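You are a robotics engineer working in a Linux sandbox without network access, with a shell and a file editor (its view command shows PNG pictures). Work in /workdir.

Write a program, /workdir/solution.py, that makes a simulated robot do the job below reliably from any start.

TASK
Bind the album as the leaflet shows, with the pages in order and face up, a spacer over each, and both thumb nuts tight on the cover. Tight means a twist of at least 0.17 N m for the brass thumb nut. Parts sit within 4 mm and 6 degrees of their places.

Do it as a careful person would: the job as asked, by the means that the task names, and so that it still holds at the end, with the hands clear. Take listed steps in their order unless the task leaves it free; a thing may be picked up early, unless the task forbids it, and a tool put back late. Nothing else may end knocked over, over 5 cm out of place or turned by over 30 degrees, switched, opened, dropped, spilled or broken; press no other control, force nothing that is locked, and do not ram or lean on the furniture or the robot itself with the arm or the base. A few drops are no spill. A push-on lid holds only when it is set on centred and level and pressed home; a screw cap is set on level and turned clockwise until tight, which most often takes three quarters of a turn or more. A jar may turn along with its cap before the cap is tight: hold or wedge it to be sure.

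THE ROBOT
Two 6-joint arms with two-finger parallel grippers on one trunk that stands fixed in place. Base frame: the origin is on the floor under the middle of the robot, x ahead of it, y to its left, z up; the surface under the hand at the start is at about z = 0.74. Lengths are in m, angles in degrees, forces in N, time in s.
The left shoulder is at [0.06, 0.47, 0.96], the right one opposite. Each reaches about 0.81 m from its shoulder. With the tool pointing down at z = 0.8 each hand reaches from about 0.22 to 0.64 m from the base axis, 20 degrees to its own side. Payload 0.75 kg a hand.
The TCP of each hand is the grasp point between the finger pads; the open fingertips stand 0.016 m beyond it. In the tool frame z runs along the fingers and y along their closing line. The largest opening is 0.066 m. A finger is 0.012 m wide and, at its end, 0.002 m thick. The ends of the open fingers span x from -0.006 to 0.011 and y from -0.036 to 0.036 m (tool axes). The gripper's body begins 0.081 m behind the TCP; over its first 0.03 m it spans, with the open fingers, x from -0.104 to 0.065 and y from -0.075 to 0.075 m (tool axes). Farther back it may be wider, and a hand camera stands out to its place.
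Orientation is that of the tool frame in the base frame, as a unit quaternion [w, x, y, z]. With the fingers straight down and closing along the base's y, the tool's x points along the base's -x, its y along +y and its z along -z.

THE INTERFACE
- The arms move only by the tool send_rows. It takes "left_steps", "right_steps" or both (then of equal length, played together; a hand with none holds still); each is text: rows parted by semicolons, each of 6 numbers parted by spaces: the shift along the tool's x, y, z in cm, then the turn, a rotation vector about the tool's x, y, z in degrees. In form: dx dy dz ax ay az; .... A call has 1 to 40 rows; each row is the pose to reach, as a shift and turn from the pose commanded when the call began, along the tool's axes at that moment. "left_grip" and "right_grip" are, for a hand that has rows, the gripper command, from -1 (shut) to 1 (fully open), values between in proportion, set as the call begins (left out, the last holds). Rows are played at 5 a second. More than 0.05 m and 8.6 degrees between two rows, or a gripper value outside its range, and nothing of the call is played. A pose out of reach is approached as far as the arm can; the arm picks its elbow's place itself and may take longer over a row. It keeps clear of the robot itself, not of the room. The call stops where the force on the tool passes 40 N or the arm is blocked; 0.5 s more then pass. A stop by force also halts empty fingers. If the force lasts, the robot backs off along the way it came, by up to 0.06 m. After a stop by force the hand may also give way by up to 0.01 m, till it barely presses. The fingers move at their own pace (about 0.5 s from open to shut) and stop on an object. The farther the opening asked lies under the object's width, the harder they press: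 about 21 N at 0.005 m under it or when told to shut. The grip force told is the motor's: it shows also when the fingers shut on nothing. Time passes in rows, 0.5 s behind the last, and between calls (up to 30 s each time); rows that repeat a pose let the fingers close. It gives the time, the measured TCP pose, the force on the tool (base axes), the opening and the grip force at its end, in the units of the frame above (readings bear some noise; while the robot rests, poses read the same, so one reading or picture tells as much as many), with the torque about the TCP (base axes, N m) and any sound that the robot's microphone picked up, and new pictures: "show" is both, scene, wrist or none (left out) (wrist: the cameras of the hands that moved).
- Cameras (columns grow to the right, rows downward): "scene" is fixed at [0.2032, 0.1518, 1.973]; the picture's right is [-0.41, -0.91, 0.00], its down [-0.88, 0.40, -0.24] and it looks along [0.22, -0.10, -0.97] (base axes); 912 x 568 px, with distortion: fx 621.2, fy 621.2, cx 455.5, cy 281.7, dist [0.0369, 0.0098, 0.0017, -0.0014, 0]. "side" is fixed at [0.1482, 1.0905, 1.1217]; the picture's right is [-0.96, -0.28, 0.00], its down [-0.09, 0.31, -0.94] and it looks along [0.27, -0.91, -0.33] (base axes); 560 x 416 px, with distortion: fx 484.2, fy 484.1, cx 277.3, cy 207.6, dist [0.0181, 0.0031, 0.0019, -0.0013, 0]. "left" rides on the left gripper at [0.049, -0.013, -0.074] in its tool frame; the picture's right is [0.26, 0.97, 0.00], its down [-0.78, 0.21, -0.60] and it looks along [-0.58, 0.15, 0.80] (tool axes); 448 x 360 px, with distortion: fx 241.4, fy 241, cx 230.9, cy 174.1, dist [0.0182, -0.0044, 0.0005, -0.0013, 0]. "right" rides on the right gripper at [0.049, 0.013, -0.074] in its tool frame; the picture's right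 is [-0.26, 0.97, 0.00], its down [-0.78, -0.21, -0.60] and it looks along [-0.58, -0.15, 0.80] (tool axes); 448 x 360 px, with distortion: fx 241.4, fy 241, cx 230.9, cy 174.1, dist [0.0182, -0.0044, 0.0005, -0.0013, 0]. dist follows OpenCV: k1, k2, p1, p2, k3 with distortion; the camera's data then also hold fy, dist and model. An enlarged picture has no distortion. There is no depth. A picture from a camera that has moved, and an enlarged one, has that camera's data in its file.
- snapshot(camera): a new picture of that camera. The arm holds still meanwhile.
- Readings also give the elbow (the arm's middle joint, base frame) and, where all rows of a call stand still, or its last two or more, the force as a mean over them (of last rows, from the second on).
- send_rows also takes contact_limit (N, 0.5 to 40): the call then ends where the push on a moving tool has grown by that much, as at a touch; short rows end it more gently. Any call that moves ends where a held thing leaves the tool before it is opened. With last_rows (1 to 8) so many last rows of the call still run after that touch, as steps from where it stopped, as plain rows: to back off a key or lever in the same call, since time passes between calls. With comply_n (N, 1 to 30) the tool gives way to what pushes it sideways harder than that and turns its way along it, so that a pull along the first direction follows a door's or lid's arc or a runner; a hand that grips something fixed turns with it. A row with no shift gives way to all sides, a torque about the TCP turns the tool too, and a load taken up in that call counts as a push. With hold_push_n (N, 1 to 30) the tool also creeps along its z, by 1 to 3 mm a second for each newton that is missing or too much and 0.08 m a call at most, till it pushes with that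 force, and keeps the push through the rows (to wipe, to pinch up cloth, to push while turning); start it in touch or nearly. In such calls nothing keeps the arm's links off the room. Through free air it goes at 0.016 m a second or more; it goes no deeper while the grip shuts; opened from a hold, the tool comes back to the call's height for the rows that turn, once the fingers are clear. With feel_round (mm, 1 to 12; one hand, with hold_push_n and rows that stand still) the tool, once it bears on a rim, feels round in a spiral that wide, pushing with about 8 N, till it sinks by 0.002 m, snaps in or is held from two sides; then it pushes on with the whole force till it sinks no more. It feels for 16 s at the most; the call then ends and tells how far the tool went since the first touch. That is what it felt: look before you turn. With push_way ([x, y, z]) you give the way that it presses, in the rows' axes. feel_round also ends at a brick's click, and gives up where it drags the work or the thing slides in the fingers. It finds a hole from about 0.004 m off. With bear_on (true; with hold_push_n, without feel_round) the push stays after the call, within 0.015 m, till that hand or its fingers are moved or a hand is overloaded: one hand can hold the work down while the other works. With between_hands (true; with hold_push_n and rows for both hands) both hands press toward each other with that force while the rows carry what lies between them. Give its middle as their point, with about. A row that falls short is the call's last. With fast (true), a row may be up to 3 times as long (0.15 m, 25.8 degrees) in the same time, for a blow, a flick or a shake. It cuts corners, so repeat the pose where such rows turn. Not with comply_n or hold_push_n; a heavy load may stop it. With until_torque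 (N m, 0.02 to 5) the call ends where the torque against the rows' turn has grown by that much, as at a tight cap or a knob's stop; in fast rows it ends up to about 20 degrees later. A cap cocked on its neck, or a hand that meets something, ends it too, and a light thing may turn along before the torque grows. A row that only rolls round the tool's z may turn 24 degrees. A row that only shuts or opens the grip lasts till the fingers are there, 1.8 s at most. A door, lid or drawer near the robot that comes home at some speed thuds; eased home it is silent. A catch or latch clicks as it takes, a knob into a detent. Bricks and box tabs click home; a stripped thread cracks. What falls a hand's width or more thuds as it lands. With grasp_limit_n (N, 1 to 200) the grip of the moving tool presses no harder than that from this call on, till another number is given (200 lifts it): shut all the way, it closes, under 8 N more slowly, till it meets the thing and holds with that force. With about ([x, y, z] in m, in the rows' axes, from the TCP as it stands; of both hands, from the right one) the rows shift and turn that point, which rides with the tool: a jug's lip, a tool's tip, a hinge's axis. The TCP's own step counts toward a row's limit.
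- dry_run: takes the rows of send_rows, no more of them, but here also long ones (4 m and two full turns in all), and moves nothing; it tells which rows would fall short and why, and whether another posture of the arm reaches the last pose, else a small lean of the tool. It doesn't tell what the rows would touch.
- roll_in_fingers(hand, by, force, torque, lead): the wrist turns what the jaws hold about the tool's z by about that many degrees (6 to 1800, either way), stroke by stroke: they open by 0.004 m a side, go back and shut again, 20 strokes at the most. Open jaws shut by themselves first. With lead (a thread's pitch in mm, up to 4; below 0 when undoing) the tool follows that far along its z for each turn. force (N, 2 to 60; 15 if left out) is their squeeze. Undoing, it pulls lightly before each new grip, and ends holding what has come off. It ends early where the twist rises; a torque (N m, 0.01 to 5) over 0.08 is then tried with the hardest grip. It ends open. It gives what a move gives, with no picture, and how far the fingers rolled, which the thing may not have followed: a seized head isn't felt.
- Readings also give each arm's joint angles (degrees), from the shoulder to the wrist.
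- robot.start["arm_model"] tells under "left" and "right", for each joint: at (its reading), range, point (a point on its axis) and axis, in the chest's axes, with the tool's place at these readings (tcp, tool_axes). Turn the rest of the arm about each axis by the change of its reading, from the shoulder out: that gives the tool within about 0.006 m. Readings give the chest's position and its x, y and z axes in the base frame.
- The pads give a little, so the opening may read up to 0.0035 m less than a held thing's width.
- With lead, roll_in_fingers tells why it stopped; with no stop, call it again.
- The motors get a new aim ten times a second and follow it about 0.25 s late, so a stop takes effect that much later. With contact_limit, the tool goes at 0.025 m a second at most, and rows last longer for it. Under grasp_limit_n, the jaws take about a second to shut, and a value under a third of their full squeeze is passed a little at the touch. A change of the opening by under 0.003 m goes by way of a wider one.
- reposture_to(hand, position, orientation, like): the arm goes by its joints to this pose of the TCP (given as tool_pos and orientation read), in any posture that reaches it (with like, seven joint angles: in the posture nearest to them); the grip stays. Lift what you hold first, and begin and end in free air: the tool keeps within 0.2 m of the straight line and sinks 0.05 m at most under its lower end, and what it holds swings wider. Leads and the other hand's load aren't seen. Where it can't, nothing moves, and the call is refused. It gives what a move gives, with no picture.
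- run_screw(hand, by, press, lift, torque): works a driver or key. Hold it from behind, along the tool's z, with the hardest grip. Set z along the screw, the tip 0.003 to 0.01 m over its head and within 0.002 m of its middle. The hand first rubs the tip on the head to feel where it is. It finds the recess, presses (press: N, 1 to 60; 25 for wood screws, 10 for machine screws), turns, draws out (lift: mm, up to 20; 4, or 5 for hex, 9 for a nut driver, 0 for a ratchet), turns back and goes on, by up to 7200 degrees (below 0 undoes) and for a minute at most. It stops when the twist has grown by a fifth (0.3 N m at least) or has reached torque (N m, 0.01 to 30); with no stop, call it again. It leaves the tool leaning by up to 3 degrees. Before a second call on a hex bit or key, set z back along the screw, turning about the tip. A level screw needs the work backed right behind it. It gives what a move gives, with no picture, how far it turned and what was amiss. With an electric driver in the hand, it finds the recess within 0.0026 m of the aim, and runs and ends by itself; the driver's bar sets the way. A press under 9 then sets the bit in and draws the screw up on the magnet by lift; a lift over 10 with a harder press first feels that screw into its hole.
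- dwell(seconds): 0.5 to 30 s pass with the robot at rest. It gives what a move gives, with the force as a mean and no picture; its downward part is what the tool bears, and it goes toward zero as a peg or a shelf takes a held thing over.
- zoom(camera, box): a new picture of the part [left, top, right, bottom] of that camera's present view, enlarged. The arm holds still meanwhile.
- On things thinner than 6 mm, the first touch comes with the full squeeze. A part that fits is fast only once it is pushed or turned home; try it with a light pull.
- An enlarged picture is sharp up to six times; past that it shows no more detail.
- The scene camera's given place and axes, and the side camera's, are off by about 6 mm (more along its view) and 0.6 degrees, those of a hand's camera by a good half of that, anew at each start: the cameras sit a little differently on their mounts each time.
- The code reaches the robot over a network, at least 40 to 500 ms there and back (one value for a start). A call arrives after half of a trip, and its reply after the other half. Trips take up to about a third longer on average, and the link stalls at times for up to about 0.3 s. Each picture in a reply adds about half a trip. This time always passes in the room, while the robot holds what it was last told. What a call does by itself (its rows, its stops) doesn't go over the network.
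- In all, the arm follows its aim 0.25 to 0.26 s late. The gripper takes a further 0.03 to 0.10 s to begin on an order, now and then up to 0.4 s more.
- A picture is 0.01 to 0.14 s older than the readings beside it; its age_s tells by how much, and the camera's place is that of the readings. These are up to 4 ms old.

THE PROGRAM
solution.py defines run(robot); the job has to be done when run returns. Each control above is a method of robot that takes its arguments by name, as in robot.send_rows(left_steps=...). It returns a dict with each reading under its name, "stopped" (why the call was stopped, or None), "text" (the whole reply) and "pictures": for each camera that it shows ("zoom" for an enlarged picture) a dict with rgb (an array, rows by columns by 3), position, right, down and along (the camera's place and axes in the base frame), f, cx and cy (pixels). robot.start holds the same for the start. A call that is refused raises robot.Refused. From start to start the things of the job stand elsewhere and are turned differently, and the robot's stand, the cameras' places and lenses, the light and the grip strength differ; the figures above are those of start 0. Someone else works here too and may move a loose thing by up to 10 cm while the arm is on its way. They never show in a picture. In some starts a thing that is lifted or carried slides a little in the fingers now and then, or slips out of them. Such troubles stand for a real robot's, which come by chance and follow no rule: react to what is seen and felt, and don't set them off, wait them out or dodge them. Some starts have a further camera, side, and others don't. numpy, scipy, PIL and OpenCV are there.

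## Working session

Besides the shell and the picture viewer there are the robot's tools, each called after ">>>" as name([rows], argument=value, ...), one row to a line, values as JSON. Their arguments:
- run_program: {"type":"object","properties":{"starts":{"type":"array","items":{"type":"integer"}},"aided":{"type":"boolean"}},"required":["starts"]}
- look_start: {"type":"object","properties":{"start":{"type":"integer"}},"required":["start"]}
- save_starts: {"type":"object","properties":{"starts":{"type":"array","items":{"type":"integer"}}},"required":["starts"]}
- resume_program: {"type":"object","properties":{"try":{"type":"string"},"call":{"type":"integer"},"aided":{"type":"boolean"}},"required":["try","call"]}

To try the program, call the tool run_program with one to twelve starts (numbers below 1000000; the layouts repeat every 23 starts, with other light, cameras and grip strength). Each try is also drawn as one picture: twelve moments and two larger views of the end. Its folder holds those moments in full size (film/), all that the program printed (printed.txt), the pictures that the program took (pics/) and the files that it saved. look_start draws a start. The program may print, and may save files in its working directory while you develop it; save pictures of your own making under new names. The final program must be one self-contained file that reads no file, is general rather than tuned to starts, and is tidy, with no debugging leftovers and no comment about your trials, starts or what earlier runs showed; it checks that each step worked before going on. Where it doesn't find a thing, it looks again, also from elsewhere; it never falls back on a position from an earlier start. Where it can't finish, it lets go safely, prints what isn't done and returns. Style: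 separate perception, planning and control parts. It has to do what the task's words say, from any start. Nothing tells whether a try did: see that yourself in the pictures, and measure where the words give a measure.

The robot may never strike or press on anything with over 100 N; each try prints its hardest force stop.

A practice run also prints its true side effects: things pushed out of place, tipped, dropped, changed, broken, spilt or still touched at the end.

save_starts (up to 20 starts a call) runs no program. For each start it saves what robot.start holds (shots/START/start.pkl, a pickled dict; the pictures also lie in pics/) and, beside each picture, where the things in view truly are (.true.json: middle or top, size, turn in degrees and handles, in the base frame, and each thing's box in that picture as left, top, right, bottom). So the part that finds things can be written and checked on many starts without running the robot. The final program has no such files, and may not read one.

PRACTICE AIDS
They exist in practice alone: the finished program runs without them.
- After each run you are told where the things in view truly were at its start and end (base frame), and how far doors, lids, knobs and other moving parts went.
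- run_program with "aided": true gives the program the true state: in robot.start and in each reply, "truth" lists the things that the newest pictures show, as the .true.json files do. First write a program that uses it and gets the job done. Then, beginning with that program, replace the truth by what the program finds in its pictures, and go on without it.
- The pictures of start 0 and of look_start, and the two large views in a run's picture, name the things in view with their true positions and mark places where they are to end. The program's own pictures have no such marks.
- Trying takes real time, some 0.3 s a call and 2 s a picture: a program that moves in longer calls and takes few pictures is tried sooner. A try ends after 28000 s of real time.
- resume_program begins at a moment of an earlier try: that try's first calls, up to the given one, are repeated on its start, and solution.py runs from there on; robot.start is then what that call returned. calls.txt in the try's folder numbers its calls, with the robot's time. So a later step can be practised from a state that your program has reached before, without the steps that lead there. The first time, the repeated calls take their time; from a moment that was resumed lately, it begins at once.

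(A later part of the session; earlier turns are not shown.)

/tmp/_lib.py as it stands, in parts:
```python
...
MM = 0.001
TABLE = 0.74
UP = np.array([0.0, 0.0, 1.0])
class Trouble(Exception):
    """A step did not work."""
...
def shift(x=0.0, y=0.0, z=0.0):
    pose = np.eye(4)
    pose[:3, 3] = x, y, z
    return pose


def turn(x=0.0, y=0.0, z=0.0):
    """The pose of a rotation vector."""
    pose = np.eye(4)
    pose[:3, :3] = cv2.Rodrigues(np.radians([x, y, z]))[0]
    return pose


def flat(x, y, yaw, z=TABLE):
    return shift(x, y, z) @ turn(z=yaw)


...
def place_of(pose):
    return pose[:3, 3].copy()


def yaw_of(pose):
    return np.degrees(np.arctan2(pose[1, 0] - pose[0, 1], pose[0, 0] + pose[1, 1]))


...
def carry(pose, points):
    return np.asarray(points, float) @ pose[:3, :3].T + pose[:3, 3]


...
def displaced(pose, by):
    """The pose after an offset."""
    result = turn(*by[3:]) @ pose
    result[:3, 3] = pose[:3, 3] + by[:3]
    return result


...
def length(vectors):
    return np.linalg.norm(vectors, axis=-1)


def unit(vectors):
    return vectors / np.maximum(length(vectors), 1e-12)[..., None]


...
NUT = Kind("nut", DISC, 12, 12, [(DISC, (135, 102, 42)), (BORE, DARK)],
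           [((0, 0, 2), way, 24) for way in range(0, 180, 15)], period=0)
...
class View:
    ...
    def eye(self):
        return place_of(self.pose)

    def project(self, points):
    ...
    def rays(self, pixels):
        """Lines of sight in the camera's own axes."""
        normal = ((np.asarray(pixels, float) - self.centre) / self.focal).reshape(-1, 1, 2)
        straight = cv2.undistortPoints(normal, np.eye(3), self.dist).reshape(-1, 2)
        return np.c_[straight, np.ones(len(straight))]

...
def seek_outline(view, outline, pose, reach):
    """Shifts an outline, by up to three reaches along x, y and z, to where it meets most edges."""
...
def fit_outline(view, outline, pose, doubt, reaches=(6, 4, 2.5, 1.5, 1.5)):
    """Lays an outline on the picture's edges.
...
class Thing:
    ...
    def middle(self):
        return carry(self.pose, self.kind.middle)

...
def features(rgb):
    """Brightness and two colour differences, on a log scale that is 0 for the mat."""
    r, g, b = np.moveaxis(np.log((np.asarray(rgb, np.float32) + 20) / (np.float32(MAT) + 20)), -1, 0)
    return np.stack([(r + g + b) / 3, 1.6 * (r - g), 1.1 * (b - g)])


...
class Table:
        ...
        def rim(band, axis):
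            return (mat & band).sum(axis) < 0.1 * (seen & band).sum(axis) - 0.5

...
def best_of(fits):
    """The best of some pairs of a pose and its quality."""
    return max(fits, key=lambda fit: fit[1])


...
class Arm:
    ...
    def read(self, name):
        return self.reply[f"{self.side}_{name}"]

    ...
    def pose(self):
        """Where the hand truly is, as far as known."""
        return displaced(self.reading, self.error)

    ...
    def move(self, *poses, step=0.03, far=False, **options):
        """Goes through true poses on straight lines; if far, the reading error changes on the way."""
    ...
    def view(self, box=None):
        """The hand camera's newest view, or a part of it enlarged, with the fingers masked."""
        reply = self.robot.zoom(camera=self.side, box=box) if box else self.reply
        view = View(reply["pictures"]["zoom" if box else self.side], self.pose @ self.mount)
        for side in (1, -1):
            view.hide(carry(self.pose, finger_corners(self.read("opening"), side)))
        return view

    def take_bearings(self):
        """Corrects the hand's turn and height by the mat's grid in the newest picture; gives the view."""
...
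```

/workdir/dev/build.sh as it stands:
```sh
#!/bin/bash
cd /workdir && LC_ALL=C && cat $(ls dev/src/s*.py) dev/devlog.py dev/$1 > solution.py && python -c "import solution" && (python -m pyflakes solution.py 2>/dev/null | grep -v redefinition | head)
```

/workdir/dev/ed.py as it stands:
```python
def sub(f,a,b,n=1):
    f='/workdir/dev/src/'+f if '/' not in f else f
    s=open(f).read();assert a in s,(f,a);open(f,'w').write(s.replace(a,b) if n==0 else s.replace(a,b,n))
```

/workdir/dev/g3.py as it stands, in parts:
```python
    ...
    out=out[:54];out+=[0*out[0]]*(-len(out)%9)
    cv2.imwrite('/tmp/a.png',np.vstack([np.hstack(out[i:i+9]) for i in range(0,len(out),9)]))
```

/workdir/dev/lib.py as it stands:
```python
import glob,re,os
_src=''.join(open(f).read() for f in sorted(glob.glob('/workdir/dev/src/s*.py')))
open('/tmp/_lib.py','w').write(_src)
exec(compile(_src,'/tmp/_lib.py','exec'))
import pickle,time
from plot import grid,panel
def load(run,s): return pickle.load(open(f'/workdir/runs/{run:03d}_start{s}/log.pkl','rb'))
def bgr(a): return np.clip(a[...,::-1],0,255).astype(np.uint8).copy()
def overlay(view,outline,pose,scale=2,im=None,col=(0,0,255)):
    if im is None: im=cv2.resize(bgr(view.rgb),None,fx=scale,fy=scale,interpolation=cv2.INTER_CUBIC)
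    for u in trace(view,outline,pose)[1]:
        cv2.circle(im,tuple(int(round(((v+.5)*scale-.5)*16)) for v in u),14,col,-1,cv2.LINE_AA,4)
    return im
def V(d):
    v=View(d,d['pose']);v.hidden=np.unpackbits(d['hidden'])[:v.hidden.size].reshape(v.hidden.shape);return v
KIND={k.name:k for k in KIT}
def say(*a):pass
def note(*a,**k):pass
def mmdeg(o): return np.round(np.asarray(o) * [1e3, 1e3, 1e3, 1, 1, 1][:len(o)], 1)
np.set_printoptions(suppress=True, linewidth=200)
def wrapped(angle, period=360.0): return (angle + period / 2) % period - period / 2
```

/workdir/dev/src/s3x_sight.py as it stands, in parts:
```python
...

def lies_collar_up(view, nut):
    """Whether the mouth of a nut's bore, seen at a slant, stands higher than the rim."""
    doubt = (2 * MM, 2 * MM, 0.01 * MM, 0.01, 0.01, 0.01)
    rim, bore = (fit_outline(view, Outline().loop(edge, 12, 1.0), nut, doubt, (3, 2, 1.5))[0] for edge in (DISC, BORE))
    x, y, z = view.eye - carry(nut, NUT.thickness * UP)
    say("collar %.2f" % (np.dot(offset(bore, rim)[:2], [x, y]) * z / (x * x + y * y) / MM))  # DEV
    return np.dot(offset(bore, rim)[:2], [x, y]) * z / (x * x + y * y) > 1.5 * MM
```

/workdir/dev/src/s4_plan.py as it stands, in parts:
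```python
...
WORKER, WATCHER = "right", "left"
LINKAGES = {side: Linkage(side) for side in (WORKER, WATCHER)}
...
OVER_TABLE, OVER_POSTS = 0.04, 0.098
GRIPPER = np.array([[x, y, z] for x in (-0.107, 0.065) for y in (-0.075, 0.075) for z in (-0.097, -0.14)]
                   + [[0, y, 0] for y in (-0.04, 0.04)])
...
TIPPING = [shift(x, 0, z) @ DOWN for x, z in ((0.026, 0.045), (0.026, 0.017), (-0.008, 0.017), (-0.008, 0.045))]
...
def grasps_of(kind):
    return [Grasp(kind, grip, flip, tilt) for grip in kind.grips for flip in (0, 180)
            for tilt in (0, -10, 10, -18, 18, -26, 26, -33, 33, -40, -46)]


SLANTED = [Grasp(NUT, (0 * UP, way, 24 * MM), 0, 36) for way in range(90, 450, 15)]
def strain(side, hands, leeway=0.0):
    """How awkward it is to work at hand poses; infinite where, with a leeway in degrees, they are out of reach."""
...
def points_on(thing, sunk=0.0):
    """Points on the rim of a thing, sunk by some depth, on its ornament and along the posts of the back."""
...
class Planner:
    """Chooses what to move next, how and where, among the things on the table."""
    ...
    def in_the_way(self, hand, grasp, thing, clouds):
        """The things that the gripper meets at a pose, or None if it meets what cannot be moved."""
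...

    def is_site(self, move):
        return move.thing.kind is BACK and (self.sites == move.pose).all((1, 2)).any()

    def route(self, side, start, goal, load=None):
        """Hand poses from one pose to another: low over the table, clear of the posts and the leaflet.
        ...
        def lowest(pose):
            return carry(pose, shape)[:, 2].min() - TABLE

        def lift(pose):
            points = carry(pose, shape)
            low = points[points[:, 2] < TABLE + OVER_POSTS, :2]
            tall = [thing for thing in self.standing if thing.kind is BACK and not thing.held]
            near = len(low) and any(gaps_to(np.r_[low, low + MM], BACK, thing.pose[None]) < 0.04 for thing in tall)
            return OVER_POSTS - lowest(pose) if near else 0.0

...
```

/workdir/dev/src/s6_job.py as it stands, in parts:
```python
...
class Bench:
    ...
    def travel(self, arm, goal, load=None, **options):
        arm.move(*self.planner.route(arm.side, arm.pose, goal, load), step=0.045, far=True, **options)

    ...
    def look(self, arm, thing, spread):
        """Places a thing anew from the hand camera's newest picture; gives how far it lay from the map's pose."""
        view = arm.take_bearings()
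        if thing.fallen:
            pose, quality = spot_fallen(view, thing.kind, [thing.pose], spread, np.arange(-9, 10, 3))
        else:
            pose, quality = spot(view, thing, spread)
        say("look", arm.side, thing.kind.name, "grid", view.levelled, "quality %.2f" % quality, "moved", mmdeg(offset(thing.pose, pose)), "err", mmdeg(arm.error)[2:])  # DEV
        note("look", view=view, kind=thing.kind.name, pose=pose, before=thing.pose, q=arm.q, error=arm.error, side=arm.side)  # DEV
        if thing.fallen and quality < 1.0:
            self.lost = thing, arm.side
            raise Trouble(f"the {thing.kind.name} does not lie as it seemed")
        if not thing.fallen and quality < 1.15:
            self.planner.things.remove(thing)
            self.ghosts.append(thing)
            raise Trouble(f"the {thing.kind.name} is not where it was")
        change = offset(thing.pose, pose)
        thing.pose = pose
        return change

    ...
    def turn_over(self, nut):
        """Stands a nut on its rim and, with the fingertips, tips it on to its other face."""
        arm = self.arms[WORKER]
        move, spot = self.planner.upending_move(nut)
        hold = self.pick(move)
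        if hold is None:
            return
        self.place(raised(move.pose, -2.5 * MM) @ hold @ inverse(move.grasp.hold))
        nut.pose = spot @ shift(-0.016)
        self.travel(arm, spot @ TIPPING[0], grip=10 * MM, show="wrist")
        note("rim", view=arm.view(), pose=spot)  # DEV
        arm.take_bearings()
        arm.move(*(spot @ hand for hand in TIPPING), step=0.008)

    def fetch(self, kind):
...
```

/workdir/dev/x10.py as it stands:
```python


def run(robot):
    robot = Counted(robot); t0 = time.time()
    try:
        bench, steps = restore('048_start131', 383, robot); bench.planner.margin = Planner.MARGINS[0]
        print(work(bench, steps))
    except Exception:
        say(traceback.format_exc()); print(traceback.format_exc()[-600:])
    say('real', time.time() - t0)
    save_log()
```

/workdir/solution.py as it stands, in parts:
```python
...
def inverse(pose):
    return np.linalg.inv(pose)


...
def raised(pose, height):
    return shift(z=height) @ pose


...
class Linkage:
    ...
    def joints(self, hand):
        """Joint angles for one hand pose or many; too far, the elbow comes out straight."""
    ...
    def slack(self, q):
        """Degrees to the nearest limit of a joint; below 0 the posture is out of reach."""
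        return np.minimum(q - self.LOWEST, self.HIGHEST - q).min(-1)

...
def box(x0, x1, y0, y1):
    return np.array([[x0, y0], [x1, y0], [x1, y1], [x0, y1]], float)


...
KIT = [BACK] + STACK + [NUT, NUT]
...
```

```bash
cd /workdir; grep -n -E "^\[(54[0-9]|5[5-9][0-9]|6[0-9][0-9])\]" runs/056_start216/say.txt | cut -c1-200 | head -70; for s in 221 215 222; do echo == $s; grep -n -B6 -A3 TROUBLE runs/056_start$s/say.txt | cut -c1-190 | head -70; done
```

```text
378:[541] gripped 0.0226
379:[543] stopped right stopped in row 12 (right hand): the torque grew by the amount asked; the commanded pose is now the measured one []
380:[543] stroke 0.24 True 41 [0.3, 1.6, 14.1] 0.0212 [-0.01, -0.13, -0.14] z 69.7 -0.4 -3.3 1.4
381:[544] CHECKPOINT fastening nut 2
382:[544] move nut right tilt 0  [ 0.553 -0.336] -> None
383:[545] look right nut grid True quality 0.40 moved [-43.9  88.2  -0.   -0.   -0.    0. ] err [ 0.  -0.1  1.3  0. ]
384:[545] TROUBLE fastening nut 2 the nut is not where it was 
385:[549] map album 0.79 [ 1.3 -0.9  0.8  0.   0.  -0.5]
386:[549] map 1 of 1 [('nut', np.float64(0.53))]
387:[549] move nut right tilt 0  [ 0.478 -0.398] -> None
388:[550] look right nut grid True quality 0.70 moved [ 3.4  2.7 -0.  -0.  -0.  -0.1] err [-0.1  0.3  1.7 -0.1]
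389:[550] TROUBLE fastening nut 2 the nut is not where it was 
390:[554] map album 0.79 [ 1.3 -0.9  0.8  0.   0.  -0.5]
391:[554] map 1 of 1 [('nut', np.float64(0.53))]
392:[554] move nut right tilt 0  [ 0.479 -0.399] -> None
393:[555] look right nut grid True quality 0.99 moved [ 2.5  1.9 -0.  -0.  -0.   0.1] err [ 0.3 -0.2  1.4 -0.2]
394:[555] TROUBLE fastening nut 2 the nut is not where it was 
395:[559] map album 0.79 [ 1.2 -0.9  0.8  0.   0.  -0.4]
396:[559] map 0 of 1 []
397:[560] map album 0.79 [ 1.2 -0.9  0.8  0.   0.  -0.5]
398:[560] map 0 of 1 []
399:[561] scan right ['nut']
400:[562] scan right ['nut']
401:[563] scan right ['nut']
402:[564] scan right []
403:[564] move nut right tilt 0  [ 0.48  -0.398] -> None
404:[565] look right nut grid True quality 0.96 moved [-0.4  1.5  0.   0.   0.  -0.1] err [-0.   0.3  1.7  0. ]
405:[565] TROUBLE fastening nut 2 the nut is not where it was 
406:[569] map album 0.79 [ 1.2 -0.9  0.8  0.   0.  -0.4]
407:[569] map 0 of 1 []
408:[570] map album 0.79 [ 1.2 -0.8  0.8  0.   0.  -0.5]
409:[570] map 0 of 1 []
410:[571] scan right ['nut']
411:[572] scan right ['nut']
412:[573] scan right ['nut']
413:[574] scan right []
414:[574] move nut right tilt 0  [ 0.481 -0.398] -> None
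415:[575] look right nut grid True quality 0.92 moved [-0.3  1.4 -0.   0.   0.  -0.2] err [-0.2  0.2  1.5 -0. ]
416:[575] TROUBLE fastening nut 2 the nut is not where it was 
417:[579] map album 0.79 [ 1.2 -0.9  0.8  0.   0.  -0.4]
418:[579] map 0 of 1 []
419:[580] map album 0.79 [ 1.3 -0.9  0.8  0.   0.  -0.5]
420:[580] map 0 of 1 []
421:[581] scan right ['nut']
422:[582] scan right ['nut']
423:[583] scan right ['nut']
424:[584] scan right []
425:[584] move nut right tilt 0  [ 0.48  -0.398] -> None
426:[585] look right nut grid True quality 0.89 moved [ 0.4  1.9 -0.   0.   0.   0. ] err [-0.   0.1  1.4 -0.1]
427:[585] TROUBLE fastening nut 2 the nut is not where it was 
428:[589] map album 0.79 [ 1.2 -0.9  0.8  0.   0.  -0.4]
429:[589] map 0 of 1 []
430:[589] real 1343.2258784770966
== 221
29-[39] move orange page right tilt 0  [ 0.415 -0.035] -> None
30-[43] look right orange page grid True quality 1.79 moved [ 7.3  8.7  0.4 -0.1 -0.  -3.2] err [1.1 0.7 3.3 0.3]
31-[44] look right orange page grid True quality 1.77 moved [-0.7  0.2  0.1  0.1 -0.   0. ] err [1.4 0.7 3.3 0.1]
32-[46] grasp off [ 0.7 -0.8  0.2 -0.1 -0.1  0.3]
33-[47] closed 0.0304 31.6 off [ 0.6 -0.8 -0.3 -0.2 -0.1  0.2]
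34-[48] stopped right stopped in row 10 (right hand): the held thing left the tool; the commanded pose is now the measured one []
35:[48] TROUBLE threading the orange page the right arm was stopped in row 10 (right hand): the held thing left the tool; the commanded pose is now the measured one 
36-[53] find lost orange page quality 1.58 [  14.1  118.6 -104.3   -0.1    0.5   -9.2] z 0.5 lean 0.5
37-[55] map album 0.94 [-0.  -0.6  0.   0.   0.   0.4]
38-[55] map 13 of 13 []
--
194-[271] sight purple page share 0.65 0.85 rel [-0.1 -1.9 73.2 -0.3  3.7 -0.8] surprise [ 1.2 -1.8  4.9 -0.2  3.3 -0.7] album [ 0.4  0.7 -0.2  0.2]
195-[273] sight purple page share 0.55 0.82 rel [11.9  3.1 87.1 -0.1  9.7 -3. ] surprise [12.6  4.1  8.9 -0.1  9.8 -2.8] album [ 0.   0.   0.  -0.1]
196-[274]   settle [[2.04, -1.9, 0.53], [2.04, -1.88, 0.33]]
197-[275]   settle [[0.7, -0.26, -0.45], [0.7, -0.0, -0.9]]
198-[276]   settle [[-0.1, -0.3, 0.92], [-0.09, -0.08, 0.91]]
199-[278] sight purple page share 0.55 0.78 rel [ 6.1 -4.3 70.3  0.   0.8 -0.5] surprise [ 4.3 -3.9  1.4  0.1  0.4 -0.5] album [ 1.1  3.2 -0.   0.8]
200:[279] TROUBLE threading the purple page the purple page does not go on the posts 
201-[284] placed 0.0254 [ 1.5 -1.9  2.2 -0.2  0.  -0.4]
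202-[290] map album 0.64 [-0.3  2.2  0.   0.   0.   0.6]
203-[290] map 9 of 9 []
== 215
7-[7] move green page right tilt -10  [ 0.318 -0.051] -> (array([ 0.661, -0.308]), -105)
8-[8] look right green page grid True quality 1.83 moved [-8.5 -0.5 -0.3 -0.1 -0.  -0.1] err [ 1.1 -0.1 -1.   3.1]
9-[9] look right green page grid True quality 1.70 moved [ 0.1 -0.1  0.2 -0.  -0.   0.2] err [ 1.5 -0.  -0.8  3.2]
10-[11] grasp off [-0.3  0.   0.5  0.1 -0.   0.2]
11-[12] closed 0.0291 19.9 off [ 1.3  0.3  0.2  0.1 -0.2  0.1]
12-[13] stopped right stopped in row 9 (right hand): the held thing left the tool; the commanded pose is now the measured one []
13:[13] TROUBLE setting out the back the right arm was stopped in row 9 (right hand): the held thing left the tool; the commanded pose is now the measured one 
14-[18] find lost green page quality 1.71 [-16.1  22.5 -34.3   0.9  -6.7   1.3] z 7.2 lean 5.6
15-[20] map 14 of 14 [('green page', 0.0)]
16-[20] move green page right tilt 0  [ 0.401 -0.078] -> (array([0.298, 0.035]), -90)
--
67-[102] move orange page left tilt 0  [0.319 0.377] -> (array([0.298, 0.035]), -90)
68-[103] look left orange page grid True quality 1.80 moved [-8.9 -0.2  0.3 -0.1 -0.1 -0.1] err [ 0.1  1.6  1.  -2.6]
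69-[104] look left orange page grid True quality 1.79 moved [ 0.4  0.7 -0.   0.1 -0.   0. ] err [ 0.5  1.5  1.  -2.7]
70-[106] grasp off [ 0.3 -0.5  0.  -0.1 -0.   0.2]
71-[107] closed 0.0307 19.6 off [ 0.9 -0.4 -0.2 -0.1 -0.2  0. ]
72-[108] stopped left stopped in row 8 (left hand): the held thing left the tool; the commanded pose is now the measured one []
73:[108] TROUBLE threading the orange page the left arm was stopped in row 8 (left hand): the held thing left the tool; the commanded pose is now the measured one 
74-[113] find lost orange page quality 1.76 [-26.4  60.5 -46.7   0.4   0.2  -2. ] z 1.1 lean 0.4
75-[115] map album 0.92 [ 0.  0.  0.  0.  0. -0.]
76-[115] map 13 of 13 []
--
325-[505] look right nut grid True quality 1.78 moved [ 3.6  4.4 -0.1 -0.   0.  -0.1] err [ 1.1  0.1 -1.4  2.8]
326-[506] look right nut grid True quality 1.74 moved [ 0.4 -0.1 -0.2 -0.  -0.  -0.4] err [ 0.9  0.2 -1.4  3. ]
327-[506] collar 0.19
328-[508] grasp off [ 0.1 -1.4 -0.2 -0.4  0.3  0. ]
329-[509] closed 0.023 20.0 off [ 0.2  0.1 -0.8  0.   0.1  0.1]
330-[510] stopped right stopped in row 9 (right hand): the held thing left the tool; the commanded pose is now the measured one []
331:[510] TROUBLE fastening nut 1 the right arm was stopped in row 9 (right hand): the held thing left the tool; the commanded pose is now the measured one 
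332-[515] find lost nut quality 1.27 [ 99.8 127.  -78.    0.5  -0.1  27.1] z 0.0 lean 0.0
333-[517] map album 0.89 [-1.6  0.7  0.   0.   0.  -0.5]
334-[517] map 2 of 2 [('nut', 0.0)]
--
527-[731]   miss [-3.8  0.2 16.1 -0.8  0.5  0. ]
528-[732] regrip share 0.91 [ 0.2 -0.  -0.2]
529-[732]   miss [ 0.4  0.7  0.8 -0.1  0.   0. ]
530-[734] gripped 0.0218
531-[736] stroke 0.24 False 63 [-0.5, -0.6, 13.0] 0.0128 [-0.32, -0.35, 0.18] z 72.5 -0.4 -3.1 14.9
532-[737] stopped right stopped in row 1 (right hand): the held thing left the tool; the commanded pose is now the measured one []
533:[737] TROUBLE checking the nuts the right arm was stopped in row 1 (right hand): the held thing left the tool; the commanded pose is now the measured one 
534-[742] map album 0.76 [-5.4  4.5 -0.8  0.   0.   2. ]
535-[742] map 0 of 0 []
536-[743] cover share 0.75 [-6.4  4.4  0.1  0.  -0.2  2. ]
== 222
246-[381] map 4 of 4 []
247-[381] move spacer left tilt -40 rough [0.625 0.068] -> (array([ 0.413, -0.132]), -150)
248-[383] look left spacer grid True quality 1.73 moved [-0.5 -0.7  0.3 -0.1 -0.1  0. ] err [ 2.4 -0.2 -1.6 -0.2]
249-[384] look left spacer grid True quality 1.71 moved [-0.3  0.4  0.1  0.1 -0.   0. ] err [ 2.2 -0.2 -1.5 -0.3]
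250-[386] grasp off [ 1.   1.7  2.5  0.1 -0.1  0.1]
251-[388] closed 0.0 22.4 off [ 2.9 -4.1  9.3 -0.4 -0.9 -0.1]
252:[388] TROUBLE threading the spacer the fingers missed the spacer 
253-[394] map album 0.87 [-2.7 -0.8  0.   0.   0.  -0. ]
254-[394] map 4 of 4 []
255-[394] move spacer left tilt -33 rough [0.624 0.065] -> (array([ 0.413, -0.112]), 30)
```

```bash
cd /workdir/dev; python - <<'E'
from ed import sub
sub('s4_plan.py','return OVER_POSTS - lowest(pose) if near else 0.0','return (OVER_POSTS if near else height) - lowest(pose)')
E
cat > j2.py <<'E'
from lib import *
import sys,glob
ON_RIM = shift(z=NUT.radius) @ turn(y=90) @ shift(z=-7.5 * MM)
def spot_on_rim(view, middle, reach):
    bearing = np.degrees(np.arctan2(*(view.eye - middle)[1::-1]))
    fits=[]
    for yaw in np.arange(-84,85,12):
        g=flat(*middle[:2], bearing + yaw) @ ON_RIM
        g=seek_outline(view, NUT.outline, g, (reach,reach,0))
        fits.append(fit_outline(view, NUT.outline, g, (0.3*MM,4*MM,4*MM,6,0.3,0.01), (4,2.5,1.5,1.5)))
    return best_of(fits),np.round([f[1] for f in fits],2)
out=[]
def show(v,p,txt):
    im=overlay(v,NUT.outline,p,3)
    c=(v.project(place_of(p))*3).astype(int);c=np.clip(c,150,np.array(im.shape[1::-1])-150)
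    im=im[c[1]-150:c[1]+150,c[0]-150:c[0]+150].copy();cv2.putText(im,txt,(5,20),0,.6,(0,255,255),2);out.append(im)
L=load(56,216);n=0
for tag,d in L:
    if tag=='call': n+=1;continue
    if tag=='look' and d['kind']=='nut' and n>540:
        v=V(d['view']);t=time.time();(p,s),al=spot_on_rim(v,place_of(d['before']),0.025)
        print(n,s,np.round(place_of(p),3),np.round(p[:3,2],2),al,round(time.time()-t,1));show(v,p,'%d %.2f'%(n,s))
for f in sorted(glob.glob('/workdir/runs/*/say.txt')):
    if 'collar' not in open(f).read(): continue
    if not any(float(m)>1.5 for m in re.findall(r'collar (-?[\d.]+)',open(f).read())): continue
    for tag,d in pickle.load(open(f.replace('say.txt','log.pkl'),'rb')):
        if tag=='rim':
            v=V(d['view']);(p,s),al=spot_on_rim(v,place_of(d['pose']),0.025)
            print(f,s,np.round(place_of(p),3),np.round(p[:3,2],2),np.round(d['pose'][:3,0],2),al);show(v,p,'rim %.2f'%s)
out=out[:12];out+=[0*out[0]]*(-len(out)%4)
cv2.imwrite('/tmp/a.png',np.vstack([np.hstack(out[i:i+4]) for i in range(0,len(out),4)]))
E
python j2.py
```

```text
545 0.5181818181818182 [ 0.554 -0.345  0.752] [ 0.05 -1.    0.  ] [0.34 0.18 0.27 0.2  0.29 0.45 0.41 0.35 0.23 0.27 0.35 0.19 0.45 0.47 0.52] 0.1
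550 0.6363636363636364 [ 0.491 -0.392  0.752] [-0.65 -0.76  0.  ] [0.49 0.57 0.5  0.64 0.55 0.38 0.39 0.37 0.33 0.51 0.45 0.36 0.35 0.46 0.51] 0.1
555 0.8928571428571429 [ 0.489 -0.392  0.752] [-0.82 -0.57 -0.  ] [0.39 0.15 0.33 0.5  0.38 0.48 0.5  0.52 0.51 0.89 0.89 0.88 0.48 0.43 0.35] 0.1
565 0.8090909090909091 [ 0.488 -0.391  0.752] [-0.83 -0.56 -0.  ] [0.75 0.54 0.5  0.81 0.6  0.55 0.55 0.46 0.47 0.45 0.49 0.36 0.43 0.39 0.37] 0.1
575 0.8125 [ 0.489 -0.392  0.752] [-0.83 -0.55 -0.  ] [0.45 0.65 0.66 0.58 0.81 0.65 0.58 0.46 0.4  0.55 0.5  0.48 0.4  0.39 0.33] 0.1
585 0.8272727272727273 [ 0.489 -0.392  0.752] [-0.83 -0.56 -0.  ] [0.41 0.4  0.59 0.55 0.78 0.83 0.66 0.45 0.45 0.48 0.52 0.4  0.52 0.44 0.29] 0.1
/workdir/runs/044_start60/say.txt 0.6272727272727273 [ 0.523 -0.445  0.752] [-0.92 -0.4  -0.  ] [0. 1. 0.] [0.38 0.46 0.27 0.24 0.63 0.29 0.28 0.34 0.33 0.29 0.31 0.41 0.63 0.4  0.38]
/workdir/runs/047_start115/say.txt 0.6545454545454545 [ 0.506 -0.483  0.752] [0.33 0.94 0.  ] [-0. -1.  0.] [0.57 0.54 0.6  0.52 0.59 0.64 0.57 0.46 0.58 0.65 0.61 0.52 0.64 0.63 0.45]
```

View /tmp/a.png

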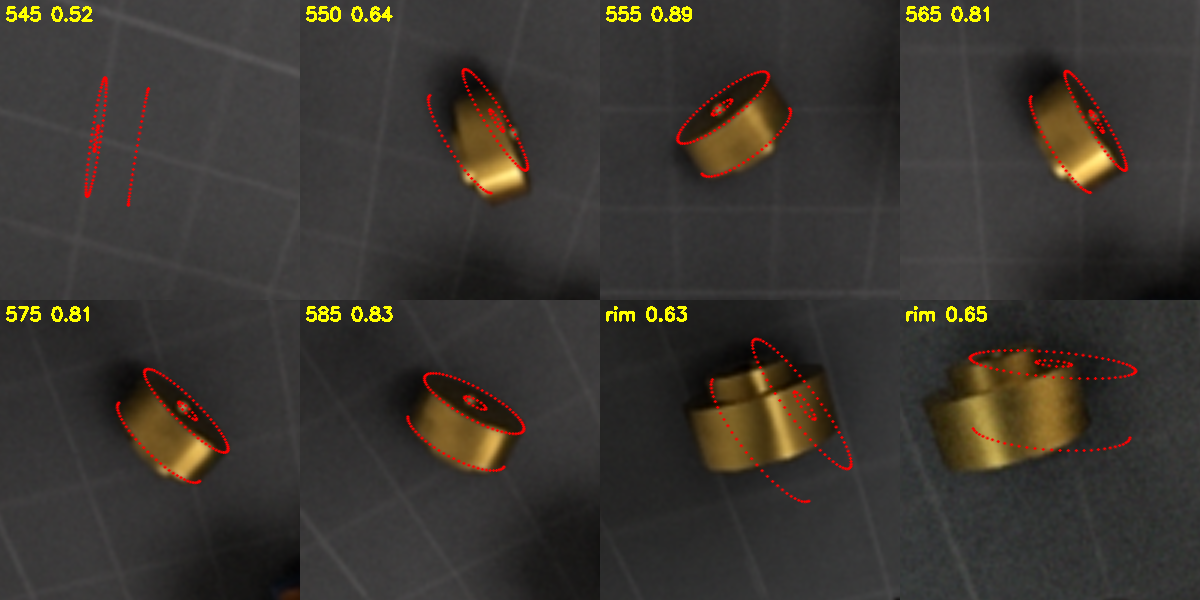

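```bash
cd /workdir/dev; cat > j3.py <<'E'
from lib import *
import sys,glob
def spot_on_rim(view, middle):
    """Matches the brass blob nearest to a point with a nut on its rim; gives the spot, with x along the nut's axis, and the overlap"""
    yellow = features(cv2.GaussianBlur(view.rgb, (0, 0), 1))[2]
    _, blobs, sizes, centres = cv2.connectedComponentsWithStats((yellow < np.median(yellow) - 0.2).astype(np.uint8))
    apart = length(centres - view.project(middle)) + 1e3 * (sizes[:, 4] < 150)
    index = apart[1:].argmin() + 1
    ray = view.pose[:3, :3] @ view.rays(centres[index])[0]
    x, y, _ = view.eye + ray * (TABLE + NUT.radius - view.eye[2]) / ray[2]
    disc = carry(shift(z=NUT.radius) @ turn(y=90), [[*corner, z * MM] for corner in NUT.body for z in (-4.5, 4.5)])
    blob=blobs==index
    def fit(spot,disc=disc):
        shape = cv2.fillConvexPoly(np.zeros(blobs.shape, np.uint8), cv2.convexHull(view.project(carry(spot, disc)).round().astype(np.int32)), 1)
        return spot, (shape & blob).sum() / (shape | blob).sum()
    fits=[fit(flat(x, y, yaw)) for yaw in range(0, 180, 10)]
    lx,ly,_=view.eye + ray * (TABLE + 7*MM - view.eye[2]) / ray[2]
    lying=fit(flat(lx,ly,0),np.array([[*corner, z * MM] for corner in NUT.body for z in (3, 12)]))[1]
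    return best_of(fits),np.round([f[1] for f in fits],2),blob,disc,lying
out=[]
def show(v,p,txt,blob,disc):
    im=cv2.resize(bgr(v.rgb),None,fx=3,fy=3,interpolation=cv2.INTER_CUBIC)
    cv2.drawContours(im,cv2.findContours(cv2.resize(blob.astype(np.uint8),None,fx=3,fy=3),0,1)[0],-1,(0,255,0),1)
    cv2.polylines(im,[cv2.convexHull((v.project(carry(p,disc))*3+1).astype(np.int32))],True,(0,0,255),1)
    c=(v.project(place_of(p))*3).astype(int);c=np.clip(c,150,np.array(im.shape[1::-1])-150)
    im=im[c[1]-150:c[1]+150,c[0]-150:c[0]+150].copy();cv2.putText(im,txt,(5,20),0,.6,(0,255,255),2);out.append(im)
L=load(56,216);n=0
for tag,d in L:
    if tag=='call': n+=1;continue
    if tag=='look' and d['kind']=='nut' and n>400:
        v=V(d['view']);t=time.time();(p,s),al,b,dd,ly=spot_on_rim(v,place_of(d['before']))
        print(n,round(s,2),round(ly,2),np.round(place_of(p),3),np.round(p[:3,0],2),al,round(time.time()-t,1));show(v,p,'%d %.2f'%(n,s),b,dd)
for f in ('044_start60','047_start115'):
    for tag,d in pickle.load(open(f'/workdir/runs/{f}/log.pkl','rb')):
        if tag=='rim':
            v=V(d['view']);(p,s),al,b,dd,ly=spot_on_rim(v,place_of(d['pose']))
            print(f,round(s,2),round(ly,2),np.round(place_of(p),3),np.round(p[:3,0],2),np.round(d['pose'][:3,3],3),np.round(d['pose'][:3,0],2),al);show(v,p,'rim %.2f'%s,b,dd)
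res=[]
for s in range(213,224):
    for tag,d in load(56,s):
        if tag=='look' and d['kind']=='nut' and s!=216:
            v=V(d['view']);(p,q),al,b,dd,ly=spot_on_rim(v,place_of(d['pose']));res.append((round(q,2),round(ly,2)))
            if len(res)%20==1: show(v,p,'lying %.2f %.2f'%(q,ly),b,dd)
print([(float(a),float(b)) for a,b in res])
out=out[:12];out+=[0*out[0]]*(-len(out)%4)
cv2.imwrite('/tmp/a.png',np.vstack([np.hstack(out[i:i+4]) for i in range(0,len(out),4)]))
E
python j3.py
```

```text
462 0.75 0.95 [ 0.357 -0.042  0.74 ] [0. 1. 0.] [0.5  0.52 0.57 0.62 0.65 0.67 0.71 0.73 0.75 0.75 0.73 0.73 0.7  0.69 0.65 0.61 0.58 0.53] 0.0
463 0.82 0.94 [ 0.356 -0.042  0.74 ] [0. 1. 0.] [0.51 0.53 0.59 0.64 0.69 0.74 0.76 0.79 0.81 0.82 0.8  0.79 0.76 0.73 0.69 0.64 0.59 0.52] 0.0
545 0.07 0.07 [ 0.984 -0.241  0.74 ] [-0.94  0.34  0.  ] [0.07 0.07 0.07 0.07 0.07 0.07 0.07 0.06 0.05 0.04 0.04 0.04 0.05 0.06 0.06 0.07 0.07 0.07] 0.0
550 0.87 0.62 [ 0.484 -0.395  0.74 ] [0.77 0.64 0.  ] [0.61 0.65 0.73 0.82 0.87 0.79 0.74 0.68 0.64 0.59 0.55 0.53 0.51 0.5  0.5  0.52 0.53 0.58] 0.0
555 0.88 0.69 [ 0.484 -0.395  0.74 ] [0.87 0.5  0.  ] [0.74 0.78 0.84 0.88 0.87 0.82 0.74 0.65 0.57 0.48 0.45 0.46 0.48 0.51 0.54 0.56 0.62 0.68] 0.0
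565 0.86 0.62 [ 0.484 -0.395  0.74 ] [0.87 0.5  0.  ] [0.59 0.69 0.78 0.86 0.86 0.79 0.72 0.68 0.64 0.6  0.55 0.52 0.5  0.49 0.48 0.49 0.51 0.55] 0.0
575 0.88 0.66 [ 0.484 -0.395  0.74 ] [0.77 0.64 0.  ] [0.65 0.75 0.82 0.88 0.88 0.82 0.75 0.71 0.65 0.61 0.55 0.52 0.49 0.48 0.47 0.46 0.5  0.56] 0.0
585 0.9 0.68 [ 0.484 -0.395  0.74 ] [0.77 0.64 0.  ] [0.69 0.76 0.83 0.89 0.9  0.84 0.78 0.72 0.67 0.61 0.56 0.52 0.48 0.46 0.44 0.46 0.53 0.62] 0.0
044_start60 0.85 0.66 [ 0.52 -0.45  0.74] [0. 1. 0.] [ 0.507 -0.448  0.74 ] [0. 1. 0.] [0.51 0.52 0.55 0.58 0.62 0.67 0.73 0.79 0.83 0.85 0.79 0.7  0.62 0.55 0.5  0.49 0.49 0.51]
047_start115 0.81 0.66 [ 0.502 -0.476  0.74 ] [0. 1. 0.] [ 0.507 -0.474  0.74 ] [-0. -1.  0.] [0.48 0.49 0.5  0.54 0.59 0.64 0.7  0.76 0.81 0.81 0.76 0.68 0.6  0.54 0.49 0.46 0.45 0.47]
[(0.72, 0.96), (0.81, 0.95), (0.82, 0.95), (0.88, 0.96), (0.72, 0.95), (0.82, 0.95), (0.72, 0.96), (0.81, 0.96), (0.73, 0.97), (0.81, 0.96), (0.09, 0.13), (0.11, 0.16), (0.74, 0.96), (0.79, 0.96), (0.72, 0.97), (0.73, 0.97), (0.73, 0.97), (0.82, 0.96), (0.89, 0.96), (0.73, 0.96), (0.79, 0.96), (0.72, 0.96), (0.79, 0.95), (0.76, 0.95), (0.79, 0.94), (0.78, 0.95), (0.65, 0.37), (0.86, 0.95), (0.89, 0.95), (0.72, 0.95), (0.81, 0.93), (0.72, 0.95), (0.79, 0.96), (0.76, 0.94), (0.8, 0.95), (0.72, 0.96), (0.76, 0.95), (0.79, 0.95), (0.8, 0.95), (0.72, 0.96), (0.76, 0.93), (0.72, 0.95), (0.81, 0.96), (0.72, 0.95), (0.77, 0.95), (0.73, 0.97), (0.78, 0.97), (0.76, 0.97), (0.81, 0.96), (0.71, 0.96), (0.8, 0.96), (0.74, 0.95), (0.8, 0.97), (0.82, 0.96), (0.9, 0.97), (0.73, 0.96), (0.83, 0.96), (0.72, 0.95), (0.79, 0.94), (0.71, 0.98), (0.79, 0.95), (0.87, 0.95), (0.81, 0.93), (0.73, 0.96), (0.77, 0.97), (0.89, 0.95), (0.92, 0.95), (0.7, 0.97), (0.79, 0.97), (0.69, 0.96), (0.81, 0.96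), (0.74, 0.96), (0.8, 0.96), (0.72, 0.96), (0.82, 0.96)]
```

View /tmp/a.png

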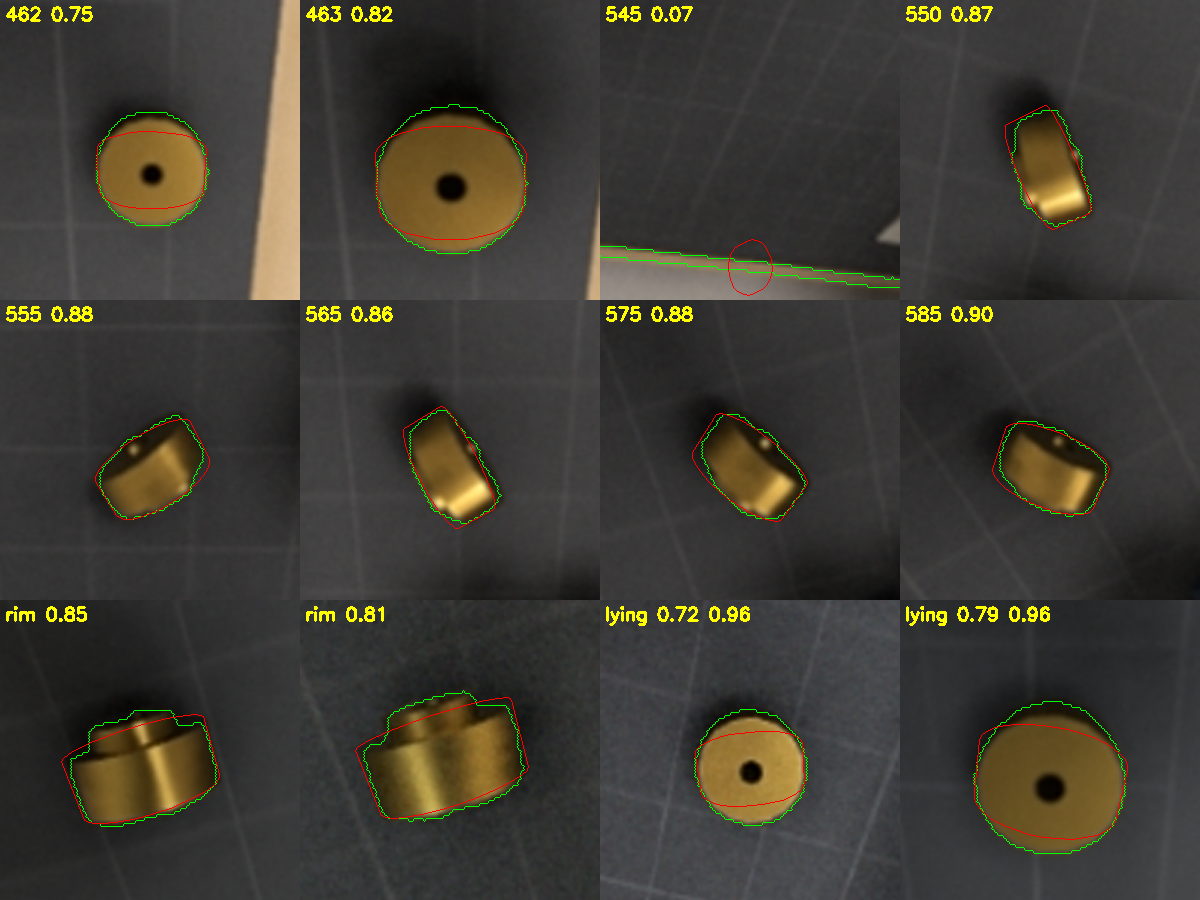

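```bash
cd /workdir/dev; python - <<'E'
from ed import sub
sub('s3x_sight.py','''def lies_collar_up(view, nut):''','''def nut_on_rim(view, middle):
    """The spot, with x along the bore, of a nut that stands on its rim near a point, by its silhouette; or None."""
    blue = features(cv2.GaussianBlur(view.rgb, (0, 0), 1))[2]
    _, blobs, sizes, centres = cv2.connectedComponentsWithStats((blue < np.median(blue) - 0.2).astype(np.uint8))
    nearest = (length(centres - view.project(middle)) + 1000 * (sizes[:, cv2.CC_STAT_AREA] < 150))
    nearest[0] = np.inf
    brass, ray = blobs == nearest.argmin(), view.pose[:3, :3] @ view.rays(centres[nearest.argmin()])[0]
    disc = np.array([[*corner, z * MM] for corner in NUT.body for z in (-4.5, 4.5)])

    def likeness(height, yaw, lean):
        spot = flat(*(view.eye + ray * (TABLE + height - view.eye[2]) / ray[2])[:2], yaw)
        pixels = view.project(carry(spot @ shift(z=height) @ turn(y=lean), disc)).round().astype(np.int32)
        shape = cv2.fillConvexPoly(np.zeros(brass.shape, np.uint8), cv2.convexHull(pixels), 1)
        return spot, (shape & brass).sum() / (shape | brass).sum()

    spot, share = best_of(likeness(NUT.radius, yaw, 90) for yaw in range(0, 180, 10))
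    say("on rim %.2f lying %.2f" % (share, likeness(7.5 * MM, 0, 0)[1]))  # DEV
    stands = share > max(0.75, likeness(7.5 * MM, 0, 0)[1] + 0.05) and length(place_of(spot) - middle) < 0.05
    return spot if stands else None


def lies_collar_up(view, nut):''')
sub('s3x_sight.py','''    nearest = (length(centres - view.project(middle)) + 1000 * (sizes[:, cv2.CC_STAT_AREA] < 150))
    nearest[0] = np.inf
    brass, ray = blobs == nearest.argmin(), view.pose[:3, :3] @ view.rays(centres[nearest.argmin()])[0]
''','''    apart = length(centres - view.project(middle)) + 1000 * (sizes[:, cv2.CC_STAT_AREA] < 150)
    nearest = np.r_[np.inf, apart[1:]].argmin()
    brass, ray = blobs == nearest, view.pose[:3, :3] @ view.rays(centres[nearest])[0]
''')
sub('s4_plan.py','''    def is_site(self, move):''','''    def tipping_path(self, side, nut, spot):
        """Hand poses with which the fingertips tip over a nut that stands on its rim at a spot."""
        across = np.cross(unit((place_of(spot) - LINKAGES[side].shoulder) * [1, 1, 0]), UP)
        clouds = {other: points_on(other) for other in self.standing}
        for lean, yaw in itertools.product((0, 18, 33), (0, 180)):
            path = [displaced(spot @ turn(z=yaw) @ hand, np.r_[0 * UP, lean * across]) for hand in TIPPING]
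            if (strain(side, np.array(path), 2).sum() < np.inf
                    and all(self.in_the_way(hand, SLANTED[0], nut, clouds) == [] for hand in path)):
                return path
        raise Trouble("there is no room to tip the nut over")

    def is_site(self, move):''')
sub('s6_job.py','''        view = arm.take_bearings()
        if thing.fallen:
''','''        view = arm.take_bearings()
        on_rim = nut_on_rim(view, thing.middle) if thing.kind is NUT else None
        if on_rim is not None:
            self.tip_over(arm, thing, self.planner.tipping_path(arm.side, thing, on_rim))
            raise Trouble("the nut stood on its rim")
        if thing.fallen:
''')
sub('s6_job.py','''        """Stands a nut on its rim and, with the fingertips, tips it on to its other face."""
        arm = self.arms[WORKER]
        move, spot''','''        """Stands a nut on its rim and tips it on to its other face."""
        move, spot''')
sub('s6_job.py','''        nut.pose = spot @ shift(-0.016)
        self.travel(arm, spot @ TIPPING[0], grip=10 * MM, show="wrist")
        note("rim", view=arm.view(), pose=spot)  # DEV
        arm.take_bearings()
        arm.move(*(spot @ hand for hand in TIPPING), step=0.008)
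''','''        self.tip_over(self.arms[WORKER], nut, [spot @ hand for hand in TIPPING])

    def tip_over(self, arm, nut, path):
        """Takes the fingertips along a path through the top of a nut on its rim."""
        nut.pose, nut.score, nut.fallen = flat(*(1.25 * path[-1] - 0.25 * path[0])[:2, 3], 0), 0.0, False
        self.travel(arm, path[0], grip=10 * MM, show="wrist")
        note("rim", view=arm.view(), pose=nut.pose)  # DEV
        arm.take_bearings()
        arm.move(*path, step=0.008)
''')
E
sed -e "s/restore('048_start131', 383, robot); bench.planner.margin = Planner.MARGINS\[0\]/restore('056_start216', 544, robot)/" x10.py > x16.py; cat x16.py
cat > j4.py <<'E'
from lib import *
import glob
hits=0;tot=0
for f in sorted(glob.glob('/workdir/runs/05[0-6]*/log.pkl')+glob.glob('/workdir/runs/04[4-9]*/log.pkl')):
    n=0
    for tag,d in pickle.load(open(f,'rb')):
        if tag=='call': n+=1
        if tag=='look' and d['kind']=='nut':
            tot+=1;r=nut_on_rim(V(d['view']),place_of(d['before']))
            if r is not None: print(f,n,np.round(place_of(r),3),round(yaw_of(r)),np.round(place_of(d['pose']),3))
print(tot)
E
time python j4.py; ./build.sh x16.py
```

```text
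def run(robot):
    robot = Counted(robot); t0 = time.time()
    try:
        bench, steps = restore('056_start216', 544, robot)
        print(work(bench, steps))
    except Exception:
        say(traceback.format_exc()); print(traceback.format_exc()[-600:])
    say('real', time.time() - t0)
    save_log()
/workdir/runs/056_start216/log.pkl 550 [ 0.484 -0.395  0.74 ] 40 [ 0.482 -0.395  0.74 ]
/workdir/runs/056_start216/log.pkl 555 [ 0.484 -0.395  0.74 ] 30 [ 0.481 -0.397  0.74 ]
/workdir/runs/056_start216/log.pkl 565 [ 0.484 -0.395  0.74 ] 30 [ 0.48  -0.396  0.74 ]
/workdir/runs/056_start216/log.pkl 575 [ 0.484 -0.395  0.74 ] 40 [ 0.48  -0.396  0.74 ]
/workdir/runs/056_start216/log.pkl 585 [ 0.484 -0.395  0.74 ] 40 [ 0.48  -0.396  0.74 ]
534
real	0m11.623s
user	0m7.670s
sys	0m2.340s
```

```bash
cd /workdir/dev; cat > j5.py <<'E'
from lib import *
class T: pass
t=T();t.near=0.2;t.left=.63;t.right=-.63;t.leaflet=box(.8,.9,-.1,.1)
p=Planner(t);rng=np.random.default_rng(0);res=[]
for i in range(1500):
    kind=KIT[rng.integers(len(KIT))];gs=grasps_of(kind);g=gs[rng.integers(len(gs))]
    a,b=(flat(rng.uniform(.25,.65),rng.uniform(-.6,0),rng.uniform(0,360))@g.hold for _ in 'ab')
    if not np.isfinite(strain('right',np.array([a,b]))).all(): continue
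    load=carry(inverse(g.hold),np.c_[kind.body,np.zeros(len(kind.body))])
    r=p.route('right',a,raised(b,.02),load)
    low=min(carry(h,np.r_[GRIPPER,load])[:,2].min() for h in r[:-1])-TABLE
    sl=LINKAGES['right'].slack(LINKAGES['right'].joints(np.array(r))).min()
    res.append((low*1e3,sl,max(h[2,3] for h in r),len(r)))
res=np.array(res);print(len(res));print(np.percentile(res,[0,1,5,50,95,100],axis=0).round(3))
E
python j5.py; sed -i 's/return (OVER_POSTS if near else height) - lowest(pose)/return OVER_POSTS - lowest(pose) if near else 0.0/' src/s4_plan.py; echo before; python j5.py; sed -i 's/return OVER_POSTS - lowest(pose) if near else 0.0/return (OVER_POSTS if near else height) - lowest(pose)/' src/s4_plan.py; grep -n "if near else" src/s4_plan.py ../solution.py
```

```text
548
[[41.417  5.309  0.784  5.   ]
 [41.442  6.927  0.784  7.   ]
 [41.483  8.018  0.785  9.   ]
 [48.572 18.366  0.796 21.   ]
 [56.658 32.811  0.86  43.   ]
 [56.684 39.73   0.929 53.   ]]
before
548
[[-51.471   5.388   0.784   5.   ]
 [-34.227   6.981   0.784   7.   ]
 [ -6.872   8.098   0.784   9.   ]
 [ 41.503  18.366   0.791  21.   ]
 [ 51.368  32.699   0.82   43.   ]
 [ 56.65   39.73    0.822  53.   ]]
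src/s4_plan.py:346:            return (OVER_POSTS if near else height) - lowest(pose)
../solution.py:1371:            return (OVER_POSTS if near else height) - lowest(pose)
```

>>> resume_program(try="056_start216", call=544, aided=true)

```text
start 216: the program ran to its end; ended at 1406 s after 30 calls; force stops 0; side effects: none; picture: runs/057_start216/film.png
truly, at the start (base frame, m): album back middle [0.535, 0.029, 0.777], turned 7.0 degrees; orange album page middle [0.399, 0.228, 0.745], turned -89.0 degrees; album spacer middle [0.683, -0.123, 0.744], turned 139.0 degrees; green album page middle [0.406, -0.178, 0.745], turned -179.0 degrees; album spacer middle [0.631, -0.476, 0.744], turned 133.0 degrees; purple album page middle [0.602, 0.459, 0.745], turned -134.0 degrees; album spacer middle [0.685, -0.205, 0.744], turned -92.0 degrees; yellow album page middle [0.417, 0.422, 0.745], turned -102.0 degrees; album spacer middle [0.604, -0.273, 0.744], turned -111.0 degrees; pink album page middle [0.609, 0.244, 0.745], turned -115.0 degrees; album spacer middle [0.743, -0.384, 0.744], turned -110.0 degrees; album cover middle [0.403, -0.358, 0.747], turned -91.0 degrees; brass thumb nut middle [0.359, -0.049, 0.746], turned 4.0 degrees; brass thumb nut middle [0.38, 0.018, 0.746], turned 130.0 degrees
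truly, at the end (base frame, m): album back middle [0.413, -0.271, 0.777], turned -90.0 degrees; orange album page middle [0.413, -0.277, 0.75], turned -90.0 degrees; album spacer middle [0.413, -0.209, 0.795], turned -90.0 degrees; green album page middle [0.412, -0.277, 0.761], turned -91.0 degrees; album spacer middle [0.413, -0.209, 0.751], turned 89.0 degrees; purple album page middle [0.412, -0.277, 0.772], turned -91.0 degrees; album spacer middle [0.414, -0.209, 0.773], turned 89.0 degrees; yellow album page middle [0.412, -0.277, 0.783], turned -91.0 degrees; album spacer middle [0.413, -0.209, 0.762], turned 89.0 degrees; pink album page middle [0.412, -0.277, 0.794], turned -91.0 degrees; album spacer middle [0.414, -0.209, 0.784], turned 90.0 degrees; album cover middle [0.412, -0.271, 0.807], turned -90.0 degrees; brass thumb nut middle [0.381, -0.209, 0.811], turned -52.0 degrees; brass thumb nut middle [0.483, -0.397, 0.751], turned 124.0 degrees
While fastening nut 2: the nut is not where it was
While fastening nut 2: there is no room to tip the nut over
While fastening nut 2: there is no room to tip the nut over
While fastening nut 2: there is no room to tip the nut over
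While fastening nut 2: there is no room to tip the nut over
While fastening nut 2: there is no room to tip the nut over
['fastening nut 2', 'checking the nuts']
```

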